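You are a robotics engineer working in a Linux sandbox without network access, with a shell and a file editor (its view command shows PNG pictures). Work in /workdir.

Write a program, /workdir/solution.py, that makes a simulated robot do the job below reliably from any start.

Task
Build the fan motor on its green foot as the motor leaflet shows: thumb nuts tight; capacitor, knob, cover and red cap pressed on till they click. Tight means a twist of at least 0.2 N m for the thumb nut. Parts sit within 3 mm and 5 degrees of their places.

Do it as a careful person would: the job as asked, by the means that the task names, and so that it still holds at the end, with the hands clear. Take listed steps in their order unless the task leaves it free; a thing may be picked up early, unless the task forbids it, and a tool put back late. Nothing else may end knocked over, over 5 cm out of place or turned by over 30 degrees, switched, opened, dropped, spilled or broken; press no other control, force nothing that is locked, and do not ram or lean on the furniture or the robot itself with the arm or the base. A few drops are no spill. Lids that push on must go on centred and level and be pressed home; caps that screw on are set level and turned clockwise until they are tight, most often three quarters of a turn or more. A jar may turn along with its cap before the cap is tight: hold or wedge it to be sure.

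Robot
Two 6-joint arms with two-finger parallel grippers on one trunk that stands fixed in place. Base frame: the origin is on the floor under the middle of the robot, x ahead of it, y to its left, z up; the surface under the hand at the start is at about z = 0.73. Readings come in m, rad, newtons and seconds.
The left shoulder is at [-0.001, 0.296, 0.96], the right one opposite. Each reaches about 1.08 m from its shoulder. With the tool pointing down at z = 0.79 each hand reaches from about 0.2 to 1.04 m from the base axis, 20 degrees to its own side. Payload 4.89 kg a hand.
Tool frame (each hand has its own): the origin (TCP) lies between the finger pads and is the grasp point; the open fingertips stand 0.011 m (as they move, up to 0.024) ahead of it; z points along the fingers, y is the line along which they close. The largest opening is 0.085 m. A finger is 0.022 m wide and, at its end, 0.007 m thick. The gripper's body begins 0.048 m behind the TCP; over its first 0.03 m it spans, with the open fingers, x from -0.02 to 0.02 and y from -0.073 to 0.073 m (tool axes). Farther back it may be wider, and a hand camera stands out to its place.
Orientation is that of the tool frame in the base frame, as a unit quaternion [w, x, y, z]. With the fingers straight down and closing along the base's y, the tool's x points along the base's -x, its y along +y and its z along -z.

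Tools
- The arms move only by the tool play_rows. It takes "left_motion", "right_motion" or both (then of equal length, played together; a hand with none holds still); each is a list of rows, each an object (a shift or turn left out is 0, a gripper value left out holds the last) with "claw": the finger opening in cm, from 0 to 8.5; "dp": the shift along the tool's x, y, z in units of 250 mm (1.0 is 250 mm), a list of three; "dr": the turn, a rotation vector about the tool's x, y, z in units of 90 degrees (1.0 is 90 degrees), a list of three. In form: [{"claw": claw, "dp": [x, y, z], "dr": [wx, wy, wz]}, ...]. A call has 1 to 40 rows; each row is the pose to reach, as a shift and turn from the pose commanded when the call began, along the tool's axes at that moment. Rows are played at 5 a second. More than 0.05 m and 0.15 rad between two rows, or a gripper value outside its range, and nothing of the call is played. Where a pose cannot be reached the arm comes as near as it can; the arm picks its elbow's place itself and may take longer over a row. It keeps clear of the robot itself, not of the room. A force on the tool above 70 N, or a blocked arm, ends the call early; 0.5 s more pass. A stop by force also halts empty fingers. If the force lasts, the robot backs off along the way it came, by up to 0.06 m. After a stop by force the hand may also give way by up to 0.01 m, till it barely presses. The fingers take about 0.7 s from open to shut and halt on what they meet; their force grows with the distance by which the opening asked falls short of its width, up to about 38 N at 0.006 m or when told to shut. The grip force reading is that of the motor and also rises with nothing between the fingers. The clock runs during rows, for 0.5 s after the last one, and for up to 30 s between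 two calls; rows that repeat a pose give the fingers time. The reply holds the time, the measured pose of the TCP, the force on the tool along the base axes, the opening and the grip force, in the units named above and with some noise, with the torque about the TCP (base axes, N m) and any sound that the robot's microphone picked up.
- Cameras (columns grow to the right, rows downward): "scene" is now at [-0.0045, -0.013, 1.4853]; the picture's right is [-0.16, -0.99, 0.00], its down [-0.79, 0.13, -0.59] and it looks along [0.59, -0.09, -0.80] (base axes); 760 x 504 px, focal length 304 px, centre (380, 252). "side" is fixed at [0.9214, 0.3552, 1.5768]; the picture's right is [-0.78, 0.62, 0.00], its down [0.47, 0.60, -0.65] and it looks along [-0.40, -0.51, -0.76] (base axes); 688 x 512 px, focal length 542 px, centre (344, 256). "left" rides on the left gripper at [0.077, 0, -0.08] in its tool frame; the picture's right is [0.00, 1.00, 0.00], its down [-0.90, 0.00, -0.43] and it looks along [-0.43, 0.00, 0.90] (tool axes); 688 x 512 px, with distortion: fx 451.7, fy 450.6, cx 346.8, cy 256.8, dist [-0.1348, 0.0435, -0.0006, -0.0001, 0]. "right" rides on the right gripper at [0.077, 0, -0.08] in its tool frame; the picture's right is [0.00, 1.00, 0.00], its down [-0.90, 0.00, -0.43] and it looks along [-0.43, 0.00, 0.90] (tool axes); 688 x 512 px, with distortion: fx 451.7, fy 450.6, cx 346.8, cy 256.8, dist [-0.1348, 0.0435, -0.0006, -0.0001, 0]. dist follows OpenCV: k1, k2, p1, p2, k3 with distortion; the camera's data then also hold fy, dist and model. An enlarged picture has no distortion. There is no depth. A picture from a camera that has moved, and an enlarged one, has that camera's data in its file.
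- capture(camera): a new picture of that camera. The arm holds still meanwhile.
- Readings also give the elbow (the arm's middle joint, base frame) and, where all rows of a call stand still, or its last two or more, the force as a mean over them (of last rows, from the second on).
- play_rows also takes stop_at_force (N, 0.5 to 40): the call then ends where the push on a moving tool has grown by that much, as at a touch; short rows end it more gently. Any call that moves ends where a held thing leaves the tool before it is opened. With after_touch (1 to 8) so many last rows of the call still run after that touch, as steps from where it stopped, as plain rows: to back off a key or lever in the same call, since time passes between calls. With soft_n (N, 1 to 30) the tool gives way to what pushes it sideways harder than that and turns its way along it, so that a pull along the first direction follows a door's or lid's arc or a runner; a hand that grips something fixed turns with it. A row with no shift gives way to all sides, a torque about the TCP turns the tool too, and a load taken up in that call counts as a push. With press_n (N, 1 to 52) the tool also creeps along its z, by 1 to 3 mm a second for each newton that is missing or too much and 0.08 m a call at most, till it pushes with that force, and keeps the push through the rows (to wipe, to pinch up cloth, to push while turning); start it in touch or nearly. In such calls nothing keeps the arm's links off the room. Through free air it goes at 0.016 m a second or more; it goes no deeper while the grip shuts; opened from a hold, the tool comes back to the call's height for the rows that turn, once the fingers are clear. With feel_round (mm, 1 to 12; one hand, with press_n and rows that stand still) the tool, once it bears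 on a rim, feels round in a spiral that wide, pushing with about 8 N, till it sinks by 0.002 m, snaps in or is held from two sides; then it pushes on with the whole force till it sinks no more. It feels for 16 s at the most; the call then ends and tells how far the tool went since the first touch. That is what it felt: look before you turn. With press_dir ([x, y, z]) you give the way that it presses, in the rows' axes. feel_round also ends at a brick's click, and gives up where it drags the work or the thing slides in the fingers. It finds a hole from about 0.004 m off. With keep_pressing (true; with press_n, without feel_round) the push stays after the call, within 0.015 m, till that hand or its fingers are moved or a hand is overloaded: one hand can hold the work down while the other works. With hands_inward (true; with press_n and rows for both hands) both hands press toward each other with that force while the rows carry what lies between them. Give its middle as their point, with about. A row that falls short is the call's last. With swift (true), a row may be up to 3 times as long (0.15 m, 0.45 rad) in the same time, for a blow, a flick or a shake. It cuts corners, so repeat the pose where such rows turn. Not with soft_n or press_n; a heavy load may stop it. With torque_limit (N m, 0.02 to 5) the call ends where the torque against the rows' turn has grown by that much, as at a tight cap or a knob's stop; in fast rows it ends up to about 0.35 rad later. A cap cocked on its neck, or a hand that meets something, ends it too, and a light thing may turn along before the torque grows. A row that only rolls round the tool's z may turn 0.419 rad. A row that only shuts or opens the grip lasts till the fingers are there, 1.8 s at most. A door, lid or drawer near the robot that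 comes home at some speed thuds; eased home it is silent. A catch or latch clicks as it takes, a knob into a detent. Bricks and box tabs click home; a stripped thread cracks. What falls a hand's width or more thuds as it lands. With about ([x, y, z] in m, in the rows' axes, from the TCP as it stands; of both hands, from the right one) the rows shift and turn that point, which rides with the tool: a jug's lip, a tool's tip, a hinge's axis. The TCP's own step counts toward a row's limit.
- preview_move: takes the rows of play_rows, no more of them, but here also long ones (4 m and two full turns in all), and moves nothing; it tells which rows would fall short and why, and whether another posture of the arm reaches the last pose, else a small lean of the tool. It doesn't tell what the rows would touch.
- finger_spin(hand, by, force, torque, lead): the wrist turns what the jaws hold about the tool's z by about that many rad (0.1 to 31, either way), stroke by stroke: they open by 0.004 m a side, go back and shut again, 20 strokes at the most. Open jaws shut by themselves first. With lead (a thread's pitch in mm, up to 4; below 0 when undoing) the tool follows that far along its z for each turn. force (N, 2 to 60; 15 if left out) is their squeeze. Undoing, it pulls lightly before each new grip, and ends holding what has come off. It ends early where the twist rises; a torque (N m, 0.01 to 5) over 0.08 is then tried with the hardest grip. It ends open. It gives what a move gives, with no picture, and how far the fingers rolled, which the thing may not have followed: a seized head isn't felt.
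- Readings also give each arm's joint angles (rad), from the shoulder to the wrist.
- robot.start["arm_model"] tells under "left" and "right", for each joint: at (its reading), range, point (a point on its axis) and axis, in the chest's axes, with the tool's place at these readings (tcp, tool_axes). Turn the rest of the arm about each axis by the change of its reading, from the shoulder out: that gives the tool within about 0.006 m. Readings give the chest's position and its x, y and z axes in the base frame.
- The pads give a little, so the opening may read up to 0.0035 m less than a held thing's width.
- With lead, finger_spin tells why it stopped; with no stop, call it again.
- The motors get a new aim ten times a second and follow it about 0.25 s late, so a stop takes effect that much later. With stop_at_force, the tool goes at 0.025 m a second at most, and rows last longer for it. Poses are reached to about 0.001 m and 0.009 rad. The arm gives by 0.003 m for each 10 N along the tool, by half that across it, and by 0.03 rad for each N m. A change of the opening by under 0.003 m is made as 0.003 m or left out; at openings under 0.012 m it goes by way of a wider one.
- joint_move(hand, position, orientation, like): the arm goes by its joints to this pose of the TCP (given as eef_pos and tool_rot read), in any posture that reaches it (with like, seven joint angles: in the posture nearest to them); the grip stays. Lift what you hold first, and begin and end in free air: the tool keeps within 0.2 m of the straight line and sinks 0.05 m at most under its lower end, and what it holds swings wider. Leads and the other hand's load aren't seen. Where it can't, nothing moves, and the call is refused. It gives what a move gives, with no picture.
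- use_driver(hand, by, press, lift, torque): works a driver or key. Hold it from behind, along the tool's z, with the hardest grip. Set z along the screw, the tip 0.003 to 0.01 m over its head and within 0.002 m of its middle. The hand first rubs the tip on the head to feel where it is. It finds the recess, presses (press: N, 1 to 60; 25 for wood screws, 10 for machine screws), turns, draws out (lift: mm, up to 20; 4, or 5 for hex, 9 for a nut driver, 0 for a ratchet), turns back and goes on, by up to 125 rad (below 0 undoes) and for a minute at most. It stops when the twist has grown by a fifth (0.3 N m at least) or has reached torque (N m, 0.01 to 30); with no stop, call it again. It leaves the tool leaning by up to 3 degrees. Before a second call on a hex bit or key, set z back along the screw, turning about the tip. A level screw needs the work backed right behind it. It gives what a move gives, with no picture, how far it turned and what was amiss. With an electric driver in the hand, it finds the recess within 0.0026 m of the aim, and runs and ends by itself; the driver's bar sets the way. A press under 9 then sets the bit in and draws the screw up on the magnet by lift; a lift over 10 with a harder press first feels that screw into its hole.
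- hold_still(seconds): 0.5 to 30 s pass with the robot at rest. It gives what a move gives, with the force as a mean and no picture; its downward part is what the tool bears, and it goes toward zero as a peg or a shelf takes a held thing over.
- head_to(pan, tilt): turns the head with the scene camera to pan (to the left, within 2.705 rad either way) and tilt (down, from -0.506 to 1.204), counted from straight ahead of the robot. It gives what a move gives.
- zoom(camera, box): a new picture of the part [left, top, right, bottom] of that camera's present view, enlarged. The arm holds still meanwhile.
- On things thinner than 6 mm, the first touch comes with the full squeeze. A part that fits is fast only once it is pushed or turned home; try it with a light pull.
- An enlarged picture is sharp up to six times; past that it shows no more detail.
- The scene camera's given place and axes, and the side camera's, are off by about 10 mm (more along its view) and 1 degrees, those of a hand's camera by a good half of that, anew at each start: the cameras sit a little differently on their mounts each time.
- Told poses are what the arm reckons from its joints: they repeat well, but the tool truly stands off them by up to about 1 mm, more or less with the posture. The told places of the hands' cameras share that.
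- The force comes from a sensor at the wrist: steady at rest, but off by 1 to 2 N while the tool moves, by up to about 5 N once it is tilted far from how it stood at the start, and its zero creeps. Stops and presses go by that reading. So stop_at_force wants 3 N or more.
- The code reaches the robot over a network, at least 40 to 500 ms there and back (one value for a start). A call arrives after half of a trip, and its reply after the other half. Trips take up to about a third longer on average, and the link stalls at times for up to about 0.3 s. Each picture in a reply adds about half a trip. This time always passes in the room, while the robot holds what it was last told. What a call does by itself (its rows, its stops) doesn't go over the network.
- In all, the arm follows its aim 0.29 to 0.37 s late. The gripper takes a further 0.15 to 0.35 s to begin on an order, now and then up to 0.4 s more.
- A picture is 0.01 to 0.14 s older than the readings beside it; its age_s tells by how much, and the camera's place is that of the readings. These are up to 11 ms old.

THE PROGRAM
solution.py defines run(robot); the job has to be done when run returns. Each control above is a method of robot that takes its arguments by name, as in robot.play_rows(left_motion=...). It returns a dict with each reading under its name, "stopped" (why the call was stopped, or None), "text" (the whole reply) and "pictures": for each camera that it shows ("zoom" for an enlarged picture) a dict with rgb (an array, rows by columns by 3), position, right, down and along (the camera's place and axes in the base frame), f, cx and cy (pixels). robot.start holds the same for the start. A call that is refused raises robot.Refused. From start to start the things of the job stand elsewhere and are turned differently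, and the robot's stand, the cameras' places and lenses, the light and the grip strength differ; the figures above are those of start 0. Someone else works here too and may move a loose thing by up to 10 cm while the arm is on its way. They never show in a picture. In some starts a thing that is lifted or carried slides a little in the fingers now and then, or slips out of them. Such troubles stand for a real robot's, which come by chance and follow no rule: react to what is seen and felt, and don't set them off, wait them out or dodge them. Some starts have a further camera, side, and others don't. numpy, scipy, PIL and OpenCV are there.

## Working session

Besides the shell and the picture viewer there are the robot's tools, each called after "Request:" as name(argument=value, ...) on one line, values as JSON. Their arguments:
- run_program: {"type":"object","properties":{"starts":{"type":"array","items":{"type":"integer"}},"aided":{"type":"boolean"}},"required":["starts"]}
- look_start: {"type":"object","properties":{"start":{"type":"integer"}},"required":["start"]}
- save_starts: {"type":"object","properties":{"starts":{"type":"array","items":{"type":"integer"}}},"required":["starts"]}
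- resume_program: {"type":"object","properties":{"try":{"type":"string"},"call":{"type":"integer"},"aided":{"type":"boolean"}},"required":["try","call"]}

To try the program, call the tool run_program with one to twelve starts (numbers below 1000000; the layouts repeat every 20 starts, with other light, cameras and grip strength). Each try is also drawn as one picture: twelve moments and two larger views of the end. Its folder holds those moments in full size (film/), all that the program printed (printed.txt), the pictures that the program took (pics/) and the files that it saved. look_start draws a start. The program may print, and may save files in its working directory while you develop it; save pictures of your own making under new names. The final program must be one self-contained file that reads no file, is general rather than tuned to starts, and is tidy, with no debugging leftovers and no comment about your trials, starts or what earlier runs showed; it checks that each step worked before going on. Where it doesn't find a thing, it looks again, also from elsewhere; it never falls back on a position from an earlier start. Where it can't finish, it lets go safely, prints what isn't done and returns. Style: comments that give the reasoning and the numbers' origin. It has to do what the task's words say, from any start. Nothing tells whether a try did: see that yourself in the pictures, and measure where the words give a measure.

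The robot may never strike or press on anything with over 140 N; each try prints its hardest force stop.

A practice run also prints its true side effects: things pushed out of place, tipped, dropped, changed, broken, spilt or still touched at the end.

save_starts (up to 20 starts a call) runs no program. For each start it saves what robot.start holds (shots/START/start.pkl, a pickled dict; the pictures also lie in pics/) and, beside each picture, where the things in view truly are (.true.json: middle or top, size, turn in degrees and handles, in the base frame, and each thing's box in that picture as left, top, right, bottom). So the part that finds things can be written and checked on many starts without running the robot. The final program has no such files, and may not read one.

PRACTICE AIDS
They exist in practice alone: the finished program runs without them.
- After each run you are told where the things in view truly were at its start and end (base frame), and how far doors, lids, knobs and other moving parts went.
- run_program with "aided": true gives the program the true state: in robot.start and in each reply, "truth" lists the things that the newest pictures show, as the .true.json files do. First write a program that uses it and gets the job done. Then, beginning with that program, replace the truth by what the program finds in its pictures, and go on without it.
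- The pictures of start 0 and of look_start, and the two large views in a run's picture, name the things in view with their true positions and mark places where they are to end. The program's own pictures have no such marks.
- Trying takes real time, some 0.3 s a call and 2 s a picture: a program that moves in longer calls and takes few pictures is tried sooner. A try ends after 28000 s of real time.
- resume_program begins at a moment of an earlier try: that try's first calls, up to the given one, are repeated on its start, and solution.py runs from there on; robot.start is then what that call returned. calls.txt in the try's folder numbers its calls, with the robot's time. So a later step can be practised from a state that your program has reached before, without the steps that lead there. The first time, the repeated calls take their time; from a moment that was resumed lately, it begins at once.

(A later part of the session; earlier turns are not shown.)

```bash
cd /workdir; cat src/55_relief.py src/60_bench.py
```

```text
# ---------------------------------------------------------------------------------------------
# Maps of the table, made from many pictures
# ---------------------------------------------------------------------------------------------

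class Grid:
    """Square cells over a part of the table; maps on it are indexed [y, x]."""

    def __init__(self, low, high, cell):
        self.low, self.cell = np.array(low[:2], float), cell
        self.size = tuple(int(n) for n in np.ceil((np.array(high[:2]) - self.low) / cell) + 1)

    def places(self, x, y, z):
        return np.column_stack([self.low + self.cell * np.column_stack([x, y]), z + 0. * np.ravel(x)])

    def homography(self, view, z):
        """From cells on the level z to the view's pixels."""
        lens = np.array([[view.f, 0, view.centre[0]], [0, view.f, view.centre[1]], [0, 0, 1]])
        return lens @ view.camera.R.T @ np.column_stack([X * self.cell, Y * self.cell, vec(*self.low, z) - view.camera.p])

    def warp(self, image, homography):
        return cv2.warpPerspective(image, homography, self.size, flags=cv2.INTER_LINEAR | cv2.WARP_INVERSE_MAP)


def find_foot(views):
    """The place of the green plate's middle and its turn, which may be off by half a turn; or None."""
    grid = Grid((150, -500), (1000, 500), 4.)
    green, seen = 0., 1e-3
    for view in views:
        r, g, b = cv2.split(cv2.GaussianBlur(view.rgb.astype(np.float32), (0, 0), 1.))
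        # The table's wood is redder than green under any light; the fan is bluer.
        homography, free = grid.homography(view, TABLE + PLATE), view.free()
        green = green + grid.warp(free * ((g > 1.08 * r + 2) & (g > b)), homography)
        seen = seen + grid.warp(free, homography)
    best = 0.45, None
    offsets = np.stack(np.meshgrid(*[np.arange(-36, 37) * grid.cell] * 2), -1)
    for yaw in turns(72)[:36] - PI / 2:
        beyond = np.max(abs(offsets @ rot(Z * yaw)[:2, :2]) - [55, 100], -1)
        plate, rim = beyond < 0, (beyond > 4) & (beyond < 24)
        # A green wall is as green outside the plate's outline as inside it.
        score = cv2.filter2D(green / seen, -1, plate / plate.sum() - 1.5 * rim / rim.sum())
        y, x = np.unravel_index(score.argmax(), score.shape)
        if score[y, x] > best[0]:
            best = score[y, x], upright(grid.places(x, y, TABLE)[0], yaw)
    return best[1]


def shades(rgb):
    """Brightness and two hues on a log scale, on which an edge is as strong in shadow as in light."""
    return np.log(rgb.astype(np.float32) + 12) @ np.float32([[.33, .7, .35], [.34, -.7, .35], [.33, 0, -.7]])


def colours_at(view, points):
    pixels = view.project(points)[0]
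    u, v = np.round(pixels[view.inside(pixels)]).astype(int).T
    return shades(view.rgb[v, u])


def colour_of(kind, pose, views):
    """A part's shades less the wood's, from the darker half of the views: glare only ever brightens."""
    skin, colours = kind.skin[::1 + len(kind.skin) // 200], []
    for view in views:
        seen = colours_at(view, pose(skin[~kind.shape.hides(skin, pose.inv()(view.camera.p), .3)]))
        if len(seen) > 10:
            colours.append(seen.mean(0) - view.arm.wood)
    return np.mean(sorted(colours, key=lambda c: c[0])[:(len(colours) + 1) // 2], 0) if colours else vec(9, 9, 9)


def colour_match(kind, pose, views):
    """Near 1 where the colour is the part's, near 0 where it isn't. Glare may take half of a hue away."""
    grey = vec(0, -.06, -.14)
    seen, due = colour_of(kind, pose, views) - grey, kind.colour - grey
    due[1:] *= np.clip(seen[1:] @ due[1:] / (due[1:] @ due[1:] + 1e-6), .5, 1.1)
    off = (seen - due) / (vec(.4, .06, .09) + vec(0, .2, .2) * abs(due))
    return 1 / (1 + (off @ off) ** 2 / 6)


def merit_of(kind, pose, views, blockers, reach=1.):
    """About 1 where the views show the part at this pose, under 0.5 where they don't."""
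    return support(kind.shape, pose, views, blockers, reach) / kind.shows * colour_match(kind, pose, views)


def standing(kind, shift, rise, turn, tilt=.005):
    """The belief that a part stands level, and is round or turned by about that much."""
    return stiffness((shift, shift, rise), (tilt, tilt, turn if kind.period else 1e-4))


def settle(kind, pose, views, blockers, reaches=(4, 3, 2, 1.5, 1, 1, .7)):
    """(merit, pose) of the best fit near a pose. A tilt must fit clearly better than none to be believed."""
    starts = [(pose, stiffness(4., .25), .9)]
    if pose.tilt > .5 and not kind.plain:
        starts.append((pose @ kind.flip, stiffness(4., .25), .9))
    if pose.tilt < .5:
        starts.append((pose.turned(shortest_turn(pose.axis, Z), pose(kind.middle)), standing(kind, 5., 1.5, .2), 1.))
    found = []
    for start, prior, odds in starts:
        fitted = fit(kind.shape, start, views, prior, reaches, blockers, pivot=kind.middle, every=2)
        merit = merit_of(kind, fitted, views, blockers)
        found.append((odds * merit, (merit, fitted)))
    return max(found, key=first)[1]


def attitudes(kind, odd, step):
    """Rotations for a search, step mm apart at the part's rim: those that it mostly has, or all the others."""
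    def fine(angle, apart):
        return np.linspace(0, angle, max(1, round(angle * kind.radius / apart)), endpoint=False)

    if not odd:
        lying = [rot(Z * a) @ rot(Y * PI / 2) for a in fine(2 * PI, step)] if kind in (CAPACITOR, ROTOR) else []
        return [rot(Z * a) for a in fine(kind.period, step)] + lying
    step *= 1.4 if kind.radius < 35 else 1.8 if kind is ROTOR else 4.
    tilts = np.append(fine(PI / 2, step)[1:], PI / 2)
    tilts = tilts if kind.plain else np.concatenate([tilts, PI - tilts[:-1]])
    return [rot(Z * a) @ rot(Y * PI) for a in fine(kind.period, step) if not kind.plain] + [
        rot(Z * a) @ rot(Y * tilt) @ rot(Z * spin) for tilt in tilts for spin in fine(kind.period, 1.5 * step)
        for a in fine(2 * PI, step / math.sin(tilt) ** .5)]


class Survey:
    """What a set of views shows over a part of the table, level by level.

    An edge that lies on a level falls on the same cells of it in all views. agreement tells how
    alike the views' colour slopes are in each cell; lines, on the lower levels, how much each
    cell looks like an edge that faces each of four directions, 22.5 degrees apart.
    """

    LOW_LEVELS = 38

    def __init__(self, views, low, high, top=0., step=2.):
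        self.views, self.step, self.grid = views, step, Grid(low, high, step)
        self.levels = TABLE + np.concatenate([np.arange(-3, self.LOW_LEVELS - 3) * step, np.arange(70, top, 3.5)])
        shape = self.grid.size[::-1]
        self.agreement = np.zeros((len(self.levels), *shape), np.uint8)
        self.lines = np.zeros((self.LOW_LEVELS, 4, *shape), np.int8)
        sources = []
        for view in views:
            pixel = view.f * self.step / (view.camera.p[2] - TABLE)
            image = shades(cv2.GaussianBlur(view.rgb, (0, 0), .4 * pixel)) * 64 + (-150, 128, 128)
            sources.append((view, np.uint8(np.clip(image, 0, 255)),
                            cv2.erode(view.free().astype(np.uint8), np.ones((9, 9)), borderValue=0)))
        for k, z in enumerate(self.levels):
            slopes, (own, count, cos, sin) = np.zeros((6, *shape), np.float32), np.zeros((4, *shape), np.float32)
            for view, image, free in sources:
                homography = self.grid.homography(view, z)
                seen = self.grid.warp(free, homography)
                x, y, w, h = cv2.boundingRect(seen)
                if min(w, h) < 3 or z > view.camera.p[2] - 60:
                    continue
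                box = np.s_[..., y:y + h, x:x + w]
                flat = cv2.warpPerspective(image, homography @ [[1, 0, x], [0, 1, y], [0, 0, 1]], (w, h), None,
                                           cv2.INTER_LINEAR | cv2.WARP_INVERSE_MAP, cv2.BORDER_REPLICATE)
                g = np.array([cv2.Sobel(c, cv2.CV_32F, *d) for d in ((1, 0), (0, 1)) for c in cv2.split(flat)])
                # A step of 7 % in brightness counts half; the wood's grain is fainter.
                g *= seen[box] / np.sqrt(np.einsum('cyx,cyx->yx', g, g) + np.float32(18 ** 2))
                xx, yy = np.einsum('cyx,cyx->yx', g[:3], g[:3]), np.einsum('cyx,cyx->yx', g[3:], g[3:])
                slopes[box] += g
                own[box] += xx + yy
                count[box] += seen[box]
                if k < self.LOW_LEVELS:
                    cos[box] += xx - yy
                    sin[box] += 2 * np.einsum('cyx,cyx->yx', g[:3], g[3:])
            pairs = (np.einsum('cyx,cyx->yx', slopes, slopes) - own) / (count * (count - 1) + 3)
            self.agreement[k] = np.clip(255 * cv2.GaussianBlur(pairs, (0, 0), 1.), 0, 255)
            if k < self.LOW_LEVELS:
                self.lines[k] = [100 * (cos * math.cos(a) + sin * math.sin(a)) / (count + .7) for a in turns(8)[:4]]

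    def relief(self):
        """Points on the edges of all that stands on the table."""
        found = []
        for view in self.views:
            image = shades(cv2.GaussianBlur(view.rgb, (0, 0), 1.))
            gx, gy = (np.int16(cv2.Sobel(image, cv2.CV_32F, *d) * 125) for d in ((1, 0), (0, 1)))
            v, u = np.nonzero(cv2.Canny(gx, gy, 12, 25, L2gradient=True) * view.free())
            rays = np.column_stack([(np.column_stack([u, v]) - view.centre) / view.f, 1 + 0 * u])[::2] @ view.camera.R.T
            rays = rays[rays[:, 2] < -.3]
            rays = rays / rays[:, 2:]
            scores = np.zeros((len(self.levels), len(rays)), np.float32)
            for k, z in enumerate(self.levels):
                cells = (view.camera.p + rays * (z - view.camera.p[2]))[:, :2] - self.grid.low
                scores[k] = cv2.remap(self.agreement[k], np.float32(cells[None] / self.step), None, cv2.INTER_LINEAR)[0]
            # Each edge pixel takes the level on which the views agree best, if no other comes near.
            z, best = self.levels[scores.argmax(0)], scores.max(0)
            rival = np.where(abs(self.levels[:, None] - z) > 14, scores, 0).max(0)
            keep = (best > 65) & (rival < .8 * best)
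            found.append(view.camera.p + rays[keep] * (z[keep] - view.camera.p[2])[:, None])
        # A point counts where three views have one.
        votes = 0
        points = np.vstack(found)
        for own in found:
            votes = votes + (cKDTree(own).query(points, distance_upper_bound=4.)[0] < 4)
        return points[(votes >= 3) & (points[:, 2] > TABLE + 5)]

    def places_like(self, kind, rotations, rests):
        """Poses of these rotations, resting on these heights, whose edges the maps show; the best first."""
        margin = math.ceil(kind.radius / self.step) + 1
        height, width = np.array(self.lines.shape[2:]) - 2 * margin
        best, which, poses = np.zeros((height, width), np.int16), np.zeros((height, width), np.int16), []
        for R in rotations:
            pose = Pose(R=R).shifted(-R @ kind.middle)
            pose = pose.shifted(-Z * kind.bottom(pose))
            eye = pose.inv()(Z * 1e4)
            points, tangents, weights = kind.shape.outline(eye)
            weights = weights * ~kind.shape.hides(points, eye, .3)
            points, tangents = pose(points), tangents @ R.T
            weights = weights * np.hypot(*tangents.T[:2])
            length = np.cumsum(weights * (points[:, 2] < 34 * self.step))
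            if length[-1] < .7 * weights.sum():
                continue
            chosen = np.searchsorted(length, (np.arange(64) + .5) / 64 * length[-1])
            cells = np.round(points[chosen] / self.step).astype(int) + (margin, margin, 3)
            facing = np.round(np.arctan2(tangents[chosen, 0], -tangents[chosen, 1]) * 8 / PI).astype(int) % 8
            for rest in rests:
                score = np.zeros((height, width), np.int16)
                for (x, y, level), k in zip(cells, facing):
                    layer = self.lines[min(level + round(rest / self.step), self.LOW_LEVELS - 1), k % 4]
                    (np.add if k < 4 else np.subtract)(score, layer[y:y + height, x:x + width], out=score)
                which[score > best] = len(poses)
                best = np.maximum(best, score)
                poses.append(pose.shifted(Z * rest))
        y, x = np.nonzero((best == cv2.dilate(best, np.ones((9, 9)))) & (best > 0))
        order = np.argsort(-best[y, x])[:400]
        return [poses[which[v, u]].shifted(self.grid.places(u + margin, v + margin, TABLE)[0])
                for u, v in zip(x[order], y[order])]

    def views_of(self, at, radius):
        """The nearest views of a ball, cut down to it."""
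        crops = (view.crop(at, radius) for view in sorted(self.views, key=lambda view: norm(view.camera.p - at)))
        return list(itertools.islice(filter(None, crops), 6))

    def candidates(self, kind, odd, bench, count):
        """(merit, pose) of the likeliest places of a kind where the bench has nothing yet; the best first."""
        found = []
        # The board is 10 mm high, the foot's plate 16 and the block 30.
        rests = (0, 5, 10, 16, 30) if odd else (0, 10)
        for pose in self.places_like(kind, attitudes(kind, odd, 2.5 * self.step), rests):
            middle = pose(kind.middle)
            if len(found) >= count or bench.taken(kind, pose):
                continue
            views = self.views_of(middle, kind.radius + 8)
            if colour_match(kind, pose, views) < .15:
                continue
            found.append(settle(kind, pose, views, bench.blockers(middle)))
        return sorted(found, key=first, reverse=True)
# ---------------------------------------------------------------------------------------------
# What is where on the bench
# ---------------------------------------------------------------------------------------------

def spread_evenly(points, spacing):
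    """One point of each cube of that size."""
    return points[np.unique(np.floor(points / spacing).astype(int) @ [1, 10 ** 4, 10 ** 8], return_index=True)[1]]


def at_rest(kind, pose):
    """A measured pose, made exactly level, flat or on the table where it is so within its error."""
    if kind.plain and pose.axis[2] < 0:
        pose = pose @ kind.flip
    for axis in (Z, -Z, unit(pose.axis * [1, 1, 0] + 1e-9)):
        if angle_between(pose.axis, axis) < .05:
            pose = pose.turned(shortest_turn(pose.axis, axis), pose(kind.middle))
    if not kind.period and abs(pose.axis[2]) < .999:
        # A round part that leans is given a level y, along which the fingers can shut.
        pose = pose.spun(math.atan2(pose.R[2, 1], pose.R[2, 0]))
    height = kind.bottom(pose) - TABLE
    return pose.shifted(-Z * height * (height < 2.5))


class Thing:
    def __init__(self, kind, pose):
        self.kind, self.pose, self.built = kind, pose, False
        # Whether close pictures have shown how it lies, and where the hand has failed on it.
        self.examined, self.failures = False, []

    @property
    def middle(self):
        return self.pose(self.kind.middle)


class Bench:
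    """The foot, the parts, and points on whatever else stands on the table."""

    def __init__(self):
        self.foot, self.things, self.clutter = None, [], np.zeros((0, 3))
        # Where parts have been seen, and where parts have been set down.
        self.sites, self.used = [], []

    def blockers(self, near, without=None, reach=110.):
        """The shapes that may hide something at a point."""
        return [(FOOT, self.foot)] * (without is not FOOT and norm(self.foot.p - near) < 160 + reach) + [
            (thing.kind.shape, thing.pose) for thing in self.things
            if thing is not without and norm(thing.middle - near) < thing.kind.radius + reach]

    def taken(self, kind, pose):
        """Whether a part there would be inside the foot or another part."""
        core = pose(kind.middle + .6 * (kind.skin[::1 + len(kind.skin) // 60] - kind.middle))
        return any(shape.distances(where.inv()(core)).min() < -.5
                   for shape, where in self.blockers(pose(kind.middle), reach=kind.radius))

    def add(self, kind, pose):
        """Enters a part, and takes the points that it accounts for out of the clutter."""
        thing = Thing(kind, pose)
        self.things.append(thing)
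        self.sites.append(thing.middle)
        self.forget(pose(kind.skin))
        return thing

    def forget(self, skin):
        """Takes the clutter away from over and round a thing: its edges lend their height to the table beside it."""
        middle = skin.mean(0)
        footprint = np.vstack([middle + (skin - middle) * share for share in (1, .6, .25)])
        near = cKDTree(footprint[:, :2]).query(self.clutter[:, :2], distance_upper_bound=9.)[0] < 9
        self.clutter = self.clutter[~near | (self.clutter[:, 2] > skin[:, 2].max() + 30)]

    def map_clutter(self, survey):
        """Replaces the clutter within a survey by what it shows there besides the known things."""
        low, high = survey.grid.low + 10, survey.grid.low + survey.step * vec(*survey.grid.size) - 10
        outside = np.any((self.clutter[:, :2] < low) | (self.clutter[:, :2] > high), 1)
        self.clutter = spread_evenly(np.vstack([self.clutter[outside], survey.relief()]), 2.5)
        for skin in self.skins():
            self.forget(skin)
        self.drop_specks()

    def drop_specks(self):
        """Patches of under 30 points are chance matches; the smallest part gives more."""
        pairs = cKDTree(self.clutter).query_pairs(5., output_type='ndarray')
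        links = coo_matrix((np.ones(len(pairs)), pairs.T), (len(self.clutter),) * 2)
        patch = connected_components(links, directed=False)[1]
        self.clutter = self.clutter[np.bincount(patch)[patch] >= 30]

    def identify(self, survey, wanted):
        """Enters those of the wanted parts that a survey shows beyond doubt, and gives the others."""
        wanted = list(wanted)
        # A small part's outline can be found within a large part, so the large ones come first.
        for large in (True, False):
            kinds = [kind for kind in dict.fromkeys(wanted) if (kind.radius > 35) == large]
            found = [(merit, kind, pose) for kind in kinds for merit, pose in survey.candidates(kind, False, self, 12)]
            for merit, kind, pose in sorted(found, key=first, reverse=True):
                if kind in wanted and merit > .75 and not self.taken(kind, pose):
                    self.add(kind, at_rest(kind, pose))
                    self.things[-1].merit = merit  # DEV
                    wanted.remove(kind)
        self.drop_specks()
        return wanted

    def skins(self, without=None):
        foot = [self.foot(FOOT_SKIN)] if self.foot else []
        return foot + [thing.pose(thing.kind.skin) for thing in self.things if thing is not without]

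    def cloud(self, without=None):
        return np.vstack([self.clutter, *self.skins(without)])

    def surroundings(self, near, floor, without):
        """Points above a floor that a hand at a point could touch: on known things, and clutter."""
        cloud = np.vstack(self.skins(without))
        away = np.linalg.norm(cloud - near, axis=1)
        return (np.vstack([spread_evenly(cloud[away < 70], 2.), spread_evenly(cloud[away >= 70], 6.)]),
                self.clutter[self.clutter[:, 2] > floor])

    def skyline(self):
        """A function that tells how far points must be raised to pass over all that is within 20 mm of them."""
        def cells(points):
            return tuple(np.clip((points[:, :2] + [500, 1000]) / 5, 0, 399).astype(int).T)

        cloud, heights = self.cloud(), np.full((400, 400), TABLE, np.float32)
        np.maximum.at(heights, cells(cloud), cloud[:, 2])
        heights = cv2.dilate(heights, cv2.getStructuringElement(cv2.MORPH_ELLIPSE, (9, 9)))
        return lambda points: float(np.max(heights[cells(points)] - points[:, 2]))

    def free_spots(self, kind, without, count=5):
        """Empty places near the foot, among those where parts have stood: the table is known to be there."""
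        spots = np.mgrid[300:850:10., -600:450:10.].reshape(2, -1).T
        spots = spots[Delaunay(np.array(self.sites)[:, :2]).find_simplex(spots) >= 0]
        taken = np.vstack([self.cloud(without), *self.used])
        gap = cKDTree(spread_evenly(taken * [1, 1, 0], 4.)[:, :2]).query(spots)[0]
        score = np.minimum(gap, kind.radius + 50) - .08 * np.linalg.norm(spots - self.foot.p[:2], axis=1)
        found = []
        for _ in range(count):
            found.append(vec(*spots[score.argmax()], TABLE))
            score[np.linalg.norm(spots - found[-1][:2], axis=1) < 70] = -np.inf
        return found

    def assembly(self):
        back = self.foot.inv()
        return Assembly([(FOOT, Pose())] + [(thing.kind.shape, back @ thing.pose) for thing in self.things if thing.built])

    def move_foot(self, foot):
        for thing in self.things:
            if thing.built:
                thing.pose = foot @ self.foot.inv() @ thing.pose
        self.foot = foot


def calibrate(views, foot, mount, reaches):
    """Fits the foot's place and the error of a hand camera's mount to views from several sides.

    Each view may also shift a little by itself, as the arm stands off its told pose. The pads
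    don't share in that, so they tie the camera to the real fingers.
    """
    start, shifts = foot, np.zeros((len(views), 3))
    # The foot stands level on the table; a mount is off by about 6 mm and 0.6 degrees.
    prior = np.diag(1 / np.square([30, 30, .5, 1e-4, 1e-4, .3] + [6] * 3 + [.012] * 3 + [.4] * shifts.size))
    for reach in reaches:
        rows, misses, weights = [], [], []
        for i, view in enumerate(views):
            targets = [(FOOT, foot, shifts[i])] + [(PADS, view.tool, 0)] * (reach <= 2 and view.opening > 84)
            for shape, pose, shift in targets[::-1]:
                camera = view.camera = (view.told @ mount).shifted(shift)
                found = view.match(shape, pose, reach, every=1 + (reach > 2))
                if found:
                    points, directions, miss, weight, quality = found
                    J = np.zeros((len(points), len(prior)))
                    J[:, 6:12] = np.hstack([-directions @ camera.R, np.cross(camera.p - points, directions) @ camera.R])
                    if shape is FOOT:
                        J[:, :6] = np.hstack([directions, np.cross(points - foot.p, directions)])
                        J[:, 12 + 3 * i:15 + 3 * i] = -directions
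                    rows.append(J)
                    misses.append(miss)
                    weights.append(weight * quality)
        pull = np.concatenate([vec(*start.p[:2], TABLE) - foot.p, rotvec(start.R @ foot.R.T),
                               -mount.p, -rotvec(mount.R), -shifts.ravel()])
        step = robust_solve(np.vstack(rows), np.concatenate(misses), np.concatenate(weights), reach, prior, pull)
        foot = foot.turned(step[3:6], foot.p).shifted(step[:3])
        mount = mount @ Pose(step[6:9], rot(step[9:12]))
        shifts += step[12:].reshape(-1, 3)
    return foot, mount
```

```bash
cd /workdir; cat src/70_hands.py src/74_finder.py src/78_planner.py
```

```text
# ---------------------------------------------------------------------------------------------
# Moving about over the bench
# ---------------------------------------------------------------------------------------------

class Setback(Exception):
    """An attempt went wrong in a way that another attempt may mend."""


class Hands:
    """Both arms. One works while the other rests high up at its side."""

    WRIST = 60 * vec((0, 0, -1), (.8, 0, -.6), (-.8, 0, -.6), (0, .8, -.6), (0, -.8, -.6))

    def __init__(self, robot):
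        self.robot, self.bench = robot, Bench()
        self.arms = [Arm(robot, 'left'), Arm(robot, 'right')]

    def use(self, arm):
        for other in self.arms:
            if other is not arm:
                self.park(other)

    def park(self, arm):
        if norm(arm.aim.p - arm.rest.p) > 30:
            self.travel(arm, arm.rest)

    def body(self, arm, tool, opening):
        """Points on the hand, its load and the underside of the wrist."""
        points = [tool(hand_skin(round(opening))), (arm.wrist(tool)[:, None] + self.WRIST).reshape(-1, 3)]
        return np.vstack(points + ([(tool @ arm.held)(arm.load.kind.skin[::5])] if arm.load else []))

    def way(self, arm, goal, opening):
        """Poses that lead through free air to the goal or to above it; None if the arm can't go there."""
        rise = self.bench.skyline()

        def safe_height(tool):
            return tool.p[2] + 15 + max(rise(self.body(arm, tool, width)) for width in (opening, arm.opening))

        def raised(tool, height):
            return tool.shifted(Z * max(height - tool.p[2], 0))

        # Where the straight way passes too near the shoulder, the way leads by the arm's own side of the table.
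        for via in ([], [Pose((520, 200 * arm.sign, 1020), DOWN)]):
            goals = [*via, raised(goal, safe_height(goal))]
            line = [arm.aim, *arm.route(goals, stride=15., swing=.2)]
            heights = [safe_height(tool) for tool in line]
            if any(height > tool.p[2] + 1 for height, tool in zip(heights, line)):
                goals = [raised(tool, max(heights)) for tool in (arm.aim, *goals)] + goals[-1:]
            if arm.reaches([*goals, goal]):
                return goals
        return None

    def travel(self, arm, goal, opening=None):
        """Takes the hand to a pose: fast where it is clear of everything, and the rest by feel."""
        goals = self.way(arm, goal, arm.opening if opening is None else opening)
        if not goals:
            raise Setback(f'the {arm.side} arm has no way to where it is needed')
        arrived = arm.move(*goals, opening=opening, rest=2)
        self.check_load(arm)
        if arrived and goals[-1].p[2] > goal.p[2] + 1:
            arrived = arm.feel(goal)
            self.check_load(arm)
        if not arrived and norm(arm.pose.p - goal.p) > 4:
            arm.move(arm.aim.shifted(Z * 20), stride=10.)
            raise Setback(f'the {arm.side} arm was stopped on its way')

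    def check_load(self, arm):
        """The pads give by up to 3.5 mm; fingers that stand narrower or wider have lost their hold."""
        if arm.load and not arm.load.kind.width - 6 < arm.opening < arm.load.kind.width + 3:
            raise Setback(f'the {arm.load.kind.name} is not in the fingers')

    def views_round(self, at, radius):
        """Pictures of a ball from up to four sides, from as near as the surroundings allow."""
        views, rise = [], self.bench.skyline()
        for arm in sorted(self.arms, key=lambda arm: norm(arm.base - at) + 120 * (arm.aim.p[2] > 1100)):
            self.use(arm)
            ahead = arm.twist(Pose(at, DOWN))
            for twist in np.sign(arm.twist(arm.aim) + 1e-6) * vec(2.35, .8, -.8, -2.35):
                turned = [rot(Z * (twist - ahead + by)) @ DOWN for by in (0, -.4, .4)]
                tools = [Pose(at - R @ CAMERA(Z * (max(220, 2 * radius) + extra)), R)
                         for extra in (0, 70, 140, 220) for R in turned]
                for tool in tools:
                    if arm.strain(tool) < math.inf and rise(self.body(arm, tool, 85)) < -15 and self.way(arm, tool, 85):
                        self.travel(arm, tool, 85)
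                        views.append(arm.look(at, radius))
                        break
            if len(views) >= 3:
                break
        dump_views(views, 'round')  # DEV
        return views
# ---------------------------------------------------------------------------------------------
# Finding the foot and the parts
# ---------------------------------------------------------------------------------------------

class Finder(Hands):
    def shoot(self, arm, eye, at):
        """A picture from high above all things; if the arm falls short, it shows nearly as much."""
        R = DOWN @ rot(Y * (.445 - math.atan2(at[0] - eye[0], eye[2] - at[2])))
        arm.move(Pose(eye - R @ CAMERA.p, R), rest=2, opening=85)
        return arm.look()

    def rise(self, arm):
        """Brings an arm up to the height of the overviews, with the other one out of its way."""
        self.use(arm)
        if arm.aim.p[2] < 1050:
            self.park(arm)

    def overviews(self, arm, forward=0.):
        self.rise(arm)
        return [self.shoot(arm, vec(x + forward, y * arm.sign - 80, 1330), vec(x + 330, y * arm.sign - 80, TABLE))
                for x, y in ((400, 410), (470, 245), (410, 85))]

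    def close_views(self, arm, plate):
        """The foot with the hand turned four ways, which tells the camera's error from the foot's place."""
        views, at = [], plate.p + Z * 45
        for yaw in (-2.2, -1., 1., 2.2):
            R = rot(Z * yaw) @ DOWN
            arm.move(Pose(at - R @ CAMERA(Z * 390), R), rest=2)
            views.append(arm.look(at, 115))
        return views

    def sweep(self, arm, plate):
        """Pictures of this arm's side of the table, staggered so that edges of all directions shift between them."""
        self.rise(arm)
        views = []
        for i, y in enumerate((90, 240) if arm.sign > 0 else (-70, -220, -370)):
            for j in (0, 1, 2)[::(-1) ** i]:
                at = plate.p + (160 * j - 110 + 35 * (-1) ** i * arm.sign, y + 25 * (-1) ** j, 0)
                eye = vec(np.clip(at[0] - 40, 290 + 35 * (i % 2), 720 - 35 * (i % 2)), at[1], 1150)
                views.append(self.shoot(arm, eye, at))
        return views

    def adjust(self, arm, views, plate):
        """Sets the camera's mount from views of the foot; gives the foot's pose, or None if they don't agree."""
        views = [view for view in views if view.inside(view.project(plate.p)[0], 60)]
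        best = 0., None, None
        guesses = [vec(0, 0, 0), *(9 * sign * axis for axis in (Z, X, Y) for sign in (1, -1))]
        for guess, yaw in itertools.product(guesses, (0, PI)):
            foot, mount = calibrate(views, plate.spun(yaw) @ Pose((0, 44.55, 0)), Pose(guess),
                                    (18, 14, 12, 10, 8, 6, 5, 4, 3, 3, 2, 2, 1.5, 1, .7, .5, .5))
            quality = support(FOOT, foot, views)
            views[-1].camera = views[-1].told @ mount
            pads = support(PADS, views[-1].tool, views[-1:], reach=.3)
            log(f'adjust {arm.side} {len(views)} {guess} {yaw:.1f} foot {quality:.2f} pads {pads:.2f}', pz(foot), mount.p, np.degrees(rotvec(mount.R)))  # DEV
            best = max(best, (quality + .2 * pads, foot, mount), key=first)
            if quality > .48 and pads > .7:
                break
        for view in views:
            view.shed()
        if best[0] < .45:
            return None
        arm.mount = best[2]
        return best[1]

    def get_bearings(self):
        """Finds the foot, and by it the errors of both hand cameras; gives the pictures of the table."""
        for arm in self.arms:
            arm.move(Pose((*arm.aim.p[:2], 1100), DOWN), arm.rest, opening=85)
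        for forward in (0, 120, -80):
            views = [view for arm in self.arms[::-1] for view in self.overviews(arm, forward)]
            plate, feet = find_foot(views), []
            for arm in self.arms if plate else []:
                self.rise(arm)
                close = self.close_views(arm, plate)
                views += self.sweep(arm, plate)
                feet.append(self.adjust(arm, close + [view for view in views if view.arm is arm], plate))
            if feet and all(feet):
                break
        else:
            raise Setback('the green foot was not found')
        self.bench.foot = upright((*(feet[0].p + feet[1].p)[:2] / 2, TABLE), feet[0].yaw)
        table = self.bench.foot(np.mgrid[-200:200:5., -450:250:5., 0:1].reshape(3, -1).T)
        for arm, foot in zip(self.arms, feet):
            arm.bias = self.bench.foot.p - foot.p
            arm.aim, arm.pose = arm.aim.shifted(arm.bias), arm.pose.shifted(arm.bias)
            own = [view for view in views if view.arm is arm]
            for view in own:
                arm.place(view)
            arm.wood = np.median(np.vstack([colours_at(view, table) for view in own]), 0)
        return views

    def take_stock(self, wanted, views=None):
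        """Maps the whole table afresh and enters all the wanted parts that it can find."""
        bench = self.bench
        plate = bench.foot @ Pose((0, -44.55, 0))
        views = views or [view for arm in self.arms for view in self.overviews(arm) + self.sweep(arm, plate)]
        dump_views(views, 'survey')  # DEV
        survey = Survey(views, bench.foot.p + (-300, -630, 0), bench.foot.p + (450, 400, 0), 300.)
        bench.things = [thing for thing in bench.things if thing.built]
        bench.map_clutter(survey)
        missing = bench.identify(survey, wanted)
        log('stock: missing', [k.name for k in missing], *(f'\n    {t.kind.name} {t.merit:.2f} {pz(t.pose)}' for t in bench.things if not t.built))  # DEV
        for kind in missing:
            self.pick_out(kind, survey)

    def pick_out(self, kind, survey):
        """Goes to the places where a survey hints at a part, and enters it if close pictures show it."""
        suspects = survey.candidates(kind, False, self.bench, 8) + survey.candidates(kind, True, self.bench, 40)
        visited = []
        for merit, pose in sorted(suspects, key=first, reverse=True):
            at = pose(kind.middle)
            if merit > .3 and len(visited) < 6 and all(norm(at - other) > 12 for other in visited):
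                log(f'suspect {kind.name} {merit:.2f}', at, round(math.degrees(pose.tilt)))  # DEV
                visited.append(at)
                thing = self.examine(kind, at)
                if thing:
                    return thing
        return None

    def examine(self, kind, at):
        """Looks from all sides for a part near a point, in any attitude; enters and gives it, or None."""
        bench, reach = self.bench, kind.radius + 16
        views = self.views_round(at, reach)
        if len(views) < 2:
            return None
        survey = Survey(views, at - reach, at + reach, step=float(np.clip(kind.radius / 15, 1, 2)))
        found = survey.candidates(kind, False, bench, 3) + survey.candidates(kind, True, bench, 8)
        blockers = bench.blockers(at)
        found = [settle(kind, pose, views, blockers, (2, 1.5, 1, .7, .5, .5))
                 for _, pose in sorted(found, key=first, reverse=True)[:4]]
        merit, pose = max(found, key=first, default=(0, None))
        log('examine', kind.name, len(views), [(round(float(m), 2), str(P(kind.middle)), round(math.degrees(P.tilt))) for m, P in found])  # DEV
        if pose: [dbg(f'examine {kind.name} {merit:.2f}', view, [(kind.shape, pose)], blockers) for view in views]  # DEV
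        if merit < .65:
            return None
        thing = bench.add(kind, at_rest(kind, pose))
        thing.examined = True
        return thing

    def search(self, kind, near):
        """Looks for a part that isn't where it was: it may have rolled, or been moved by up to 100 mm."""
        bench = self.bench
        thing = self.examine(kind, near)
        if not thing:
            at, reach = vec(*near[:2], TABLE + 10), 125 + kind.radius
            views = self.views_round(at, reach)
            if len(views) > 2:
                survey = Survey(views, at - reach, at + reach, 140.)
                bench.map_clutter(survey)
                thing = self.pick_out(kind, survey)
        return thing
# ---------------------------------------------------------------------------------------------
# Choosing how to take a part
# ---------------------------------------------------------------------------------------------

def holds(kind, lean):
    """Poses of the tool on a part, with the fingers shutting along its y and leaning from its axis."""
    R, (low, high) = DOWN @ rot(Y * lean), kind.band
    sin, cos = abs(math.sin(lean)), abs(math.cos(lean))
    if not lean:
        inset, heights = 0., kind.tips
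    else:
        # The part's axis crosses the pads as deep as leaves their corners 1.5 mm clear when it lies flat.
        inset = float(np.clip((kind.girth - 1.5 - 11 * cos) / sin, 2, 11))
        heights = [tip + min(inset / cos, 11 / sin) for tip in sorted({max(tip, 6) for tip in kind.tips})]
        if abs(lean) > 1.05:
            heights = [min(low + 11, (low + high) / 2)]
        if abs(lean) > 2.1:
            heights = [high - 2 - min(inset / cos, 11 / sin)]
    return [Pose(Z * height - R @ Z * (fingertip(kind.width) - inset), R) for height in heights]


def hand_gaps(tool, opening, cloud):
    """How far from the hand those points are that are near it."""
    local = tool.inv()(cloud)
    near = (abs(local[:, 0] - 20) < 90) & (abs(local[:, 1]) < 85) & (local[:, 2] < 40)
    return np.append(hand_shape(round(opening)).distances(local[near]), 99)


def cheapest(options, *costs):
    """The option with the least sum of costs, or None. Later costs are worked out only where they matter."""
    queue = [(0., 0, i) for i in range(len(options))]
    while queue:
        total, stage, i = heapq.heappop(queue)
        if stage == len(costs):
            return options[i]
        total += costs[stage](options[i])
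        if total < math.inf:
            heapq.heappush(queue, (total, stage + 1, i))
    return None


class Stance:
    """The hand on a part where it is taken up (own is then the part's skin) or set down.

    frame is the part's, turned about its axis to suit the fingers.
    """

    def __init__(self, kind, frame, hold, surroundings, own=None):
        self.kind, self.frame, self.own, (self.known, self.clutter) = kind, frame, own, surroundings
        self.tool = frame @ hold
        self.tilt = angle_between(-self.tool.axis, Z)
        self.strain = functools.cache(lambda arm: arm.strain(self.tool) + 1.2 * self.tilt ** 2)
        self.wrist_cost = functools.cache(self._wrist_cost)

    def crowding(self):
        """0 where the hand has 8 mm of room, infinite where it would touch something."""
        kind, tool, taking = self.kind, self.tool, self.own is not None
        wide = kind.wide if taking else min(kind.wide, kind.width + 6)
        floor = self.own[:, 2].min() if taking and abs(self.frame.axis[2]) > .999 else TABLE
        if tool(hand_skin(round(kind.width)))[:, 2].min() < floor + .7:
            return math.inf
        if taking and hand_gaps(tool, wide, self.own).min() < .3:
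            return math.inf
        gap, hits = 8., 0.
        for back, opening in [(0, wide), (0, kind.width)] + [(20, wide), (45, wide)] * (taking and self.tilt > .1):
            gap = min(gap, hand_gaps(tool.backed(back), opening, self.known).min())
            # The clutter is known to 2 mm only and has stray points, so it counts by how much of it is in the way.
            hits = max(hits, np.clip(.4 - hand_gaps(tool.backed(back), opening, self.clutter) / 10, 0, 1).sum())
            if gap < .5 or hits > 60:
                return math.inf
        return 2 / gap - .25 + .08 * hits

    def _wrist_cost(self, arm):
        joints, cloud = arm.wrist(self.tool), np.vstack([self.known, self.clutter])
        hits = sum(np.sum(np.linalg.norm(cloud - joint, axis=1) < 75) for joint in joints)
        return 0. if hits < 8 and joints[:, 2].min() > TABLE + 75 else math.inf


class Plan:
    def __init__(self, arm, spin, hold, take, put, cost):
        self.arm, self.spin, self.hold, self.take, self.put, self.cost = arm, spin, hold, take, put, cost


class Planner(Finder):
    UPRIGHT_LEANS, ALL_LEANS = (0, .3, .62, .8, .98), (0, .3, .62, .8, .98, 1.25, PI / 2, 1.9, 2.36)

    def plan(self, thing, targets, leans, then=lambda frame: True, ask=True):
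        """The best way to carry a part to a target; None if there is none.

        targets gives, for a turn of the fingers about the part, the frames that it may be set
        down in, each with a cost. then tells if such a frame will do. ask: ask the robot about reach.
        """
        bench, kind, options = self.bench, thing.kind, []
        level = abs(thing.pose.axis[2]) > .999 or abs(thing.pose.axis[2]) < .001
        # The board under a part is not in the fingers' way.
        here = bench.surroundings(thing.middle, kind.bottom(thing.pose) + 4 if level else TABLE, thing)
        own = thing.pose(kind.skin)
        there = functools.cache(lambda *at: bench.surroundings(vec(*at), TABLE, thing))
        for lean in {sign * lean for lean in leans for sign in (1, -1)}:
            for rank, hold in enumerate(holds(kind, lean)):
                puts = functools.cache(lambda frame, hold=hold: Stance(
                    kind, frame, hold, there(*np.round(frame(kind.middle) / 10) * 10)))
                for spin in kind.sides:
                    take = Stance(kind, thing.pose.spun(spin), hold, here, own)
                    # Fingers that shut uphill would tip a round part; and what failed once may fail again.
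                    cost = abs(lean) + .15 * rank + 4 * take.tool.R[2, 1] ** 2 + sum(
                        2 / (1 + (norm(take.tool.R - R) / .5) ** 4) for R in thing.failures)
                    for frame, extra in targets(spin) if take.tilt < 1.1 else []:
                        if puts(frame).tilt < 1.1:
                            options += [Plan(arm, spin, hold, take, puts(frame), cost + extra) for arm in self.arms]
        beyond = []

        def reach_cost(plan):
            """What is near a pose that the robot has refused is taken as refused, too."""
            for tool in (plan.take.tool, plan.put.tool):
                marks = np.vstack([plan.arm.wrist(tool), 40 * tool.R[:, 0]])
                if any(abs(marks - other).max() < 30 for other in beyond):
                    return math.inf
                self.use(plan.arm)
                if not self.way(plan.arm, tool, kind.wide):
                    beyond.append(marks)
                    return math.inf
            return 0.

        return cheapest(
            options,
            lambda plan: (plan.cost + plan.take.strain(plan.arm) + plan.put.strain(plan.arm)
                          + .1 * (norm(plan.arm.aim.p - plan.arm.rest.p) < 30)),
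            lambda plan: plan.take.crowding,
            lambda plan: plan.put.crowding,
            lambda plan: plan.take.wrist_cost(plan.arm) + plan.put.wrist_cost(plan.arm),
            lambda plan: 0. if then(plan.put.frame) else math.inf,
            lambda plan: reach_cost(plan) if ask else 0.)

    def plan_building(self, thing, step, ask=True):
        """A way to carry a part straight to its seat."""
        kind, seat = thing.kind, self.bench.foot @ step.seat
        long = kind in (ROTOR, CAPACITOR)
        # How a short part lies in the fingers is known well enough only if it was taken up level.
        if thing.pose.tilt > .05 and not long:
            return None
        if kind.period:
            @functools.cache
            def targets(spin):
                return [(seat.spun(spin + by), 0.) for by in turns(round(2 * PI / kind.period))]
        else:
            frames = [(seat.spun(by), 0.) for by in turns(24)]

            def targets(_):
                return frames
        return self.plan(thing, targets, self.UPRIGHT_LEANS if long else (0,), ask=ask)

    def plan_staging(self, thing, step=None):
        """A way to set a part down on a free spot, such that it can be built in from there."""
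        bench, kind = self.bench, thing.kind
        # A long part is laid flat. What is upside down is turned over in two goes.
        halfway = thing.pose.tilt > 2.1 and kind not in (ROTOR, CAPACITOR)
        flat = halfway or kind is CAPACITOR or (kind is ROTOR and thing.pose.tilt > .05)
        rests = [rot(Y * PI / 2), rot(Y * PI / 2) @ rot(Z * PI)] if flat else [np.eye(3)]
        frames = []
        for rank, spot in enumerate(bench.free_spots(kind, thing)):
            for R in (rot(Z * yaw) @ rest for yaw in turns(12) for rest in rests):
                frame = Pose(spot - R @ kind.middle, R)
                frames.append((frame.shifted(Z * (TABLE - kind.bottom(frame))), .15 * rank))
        cloud = bench.cloud(thing)

        @functools.cache
        def will_do(frame):
            near = cloud[np.linalg.norm(cloud - frame(kind.middle), axis=1) < kind.radius + 20]
            if np.any(kind.shape.distances(frame.inv()(near)) < 8):
                return False
            if not step or halfway:
                return True
            before, thing.pose = thing.pose, frame
            found = self.plan_building(thing, step, ask=False)
            thing.pose = before
            return found is not None

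        return self.plan(thing, lambda _: frames, self.ALL_LEANS, will_do)
```

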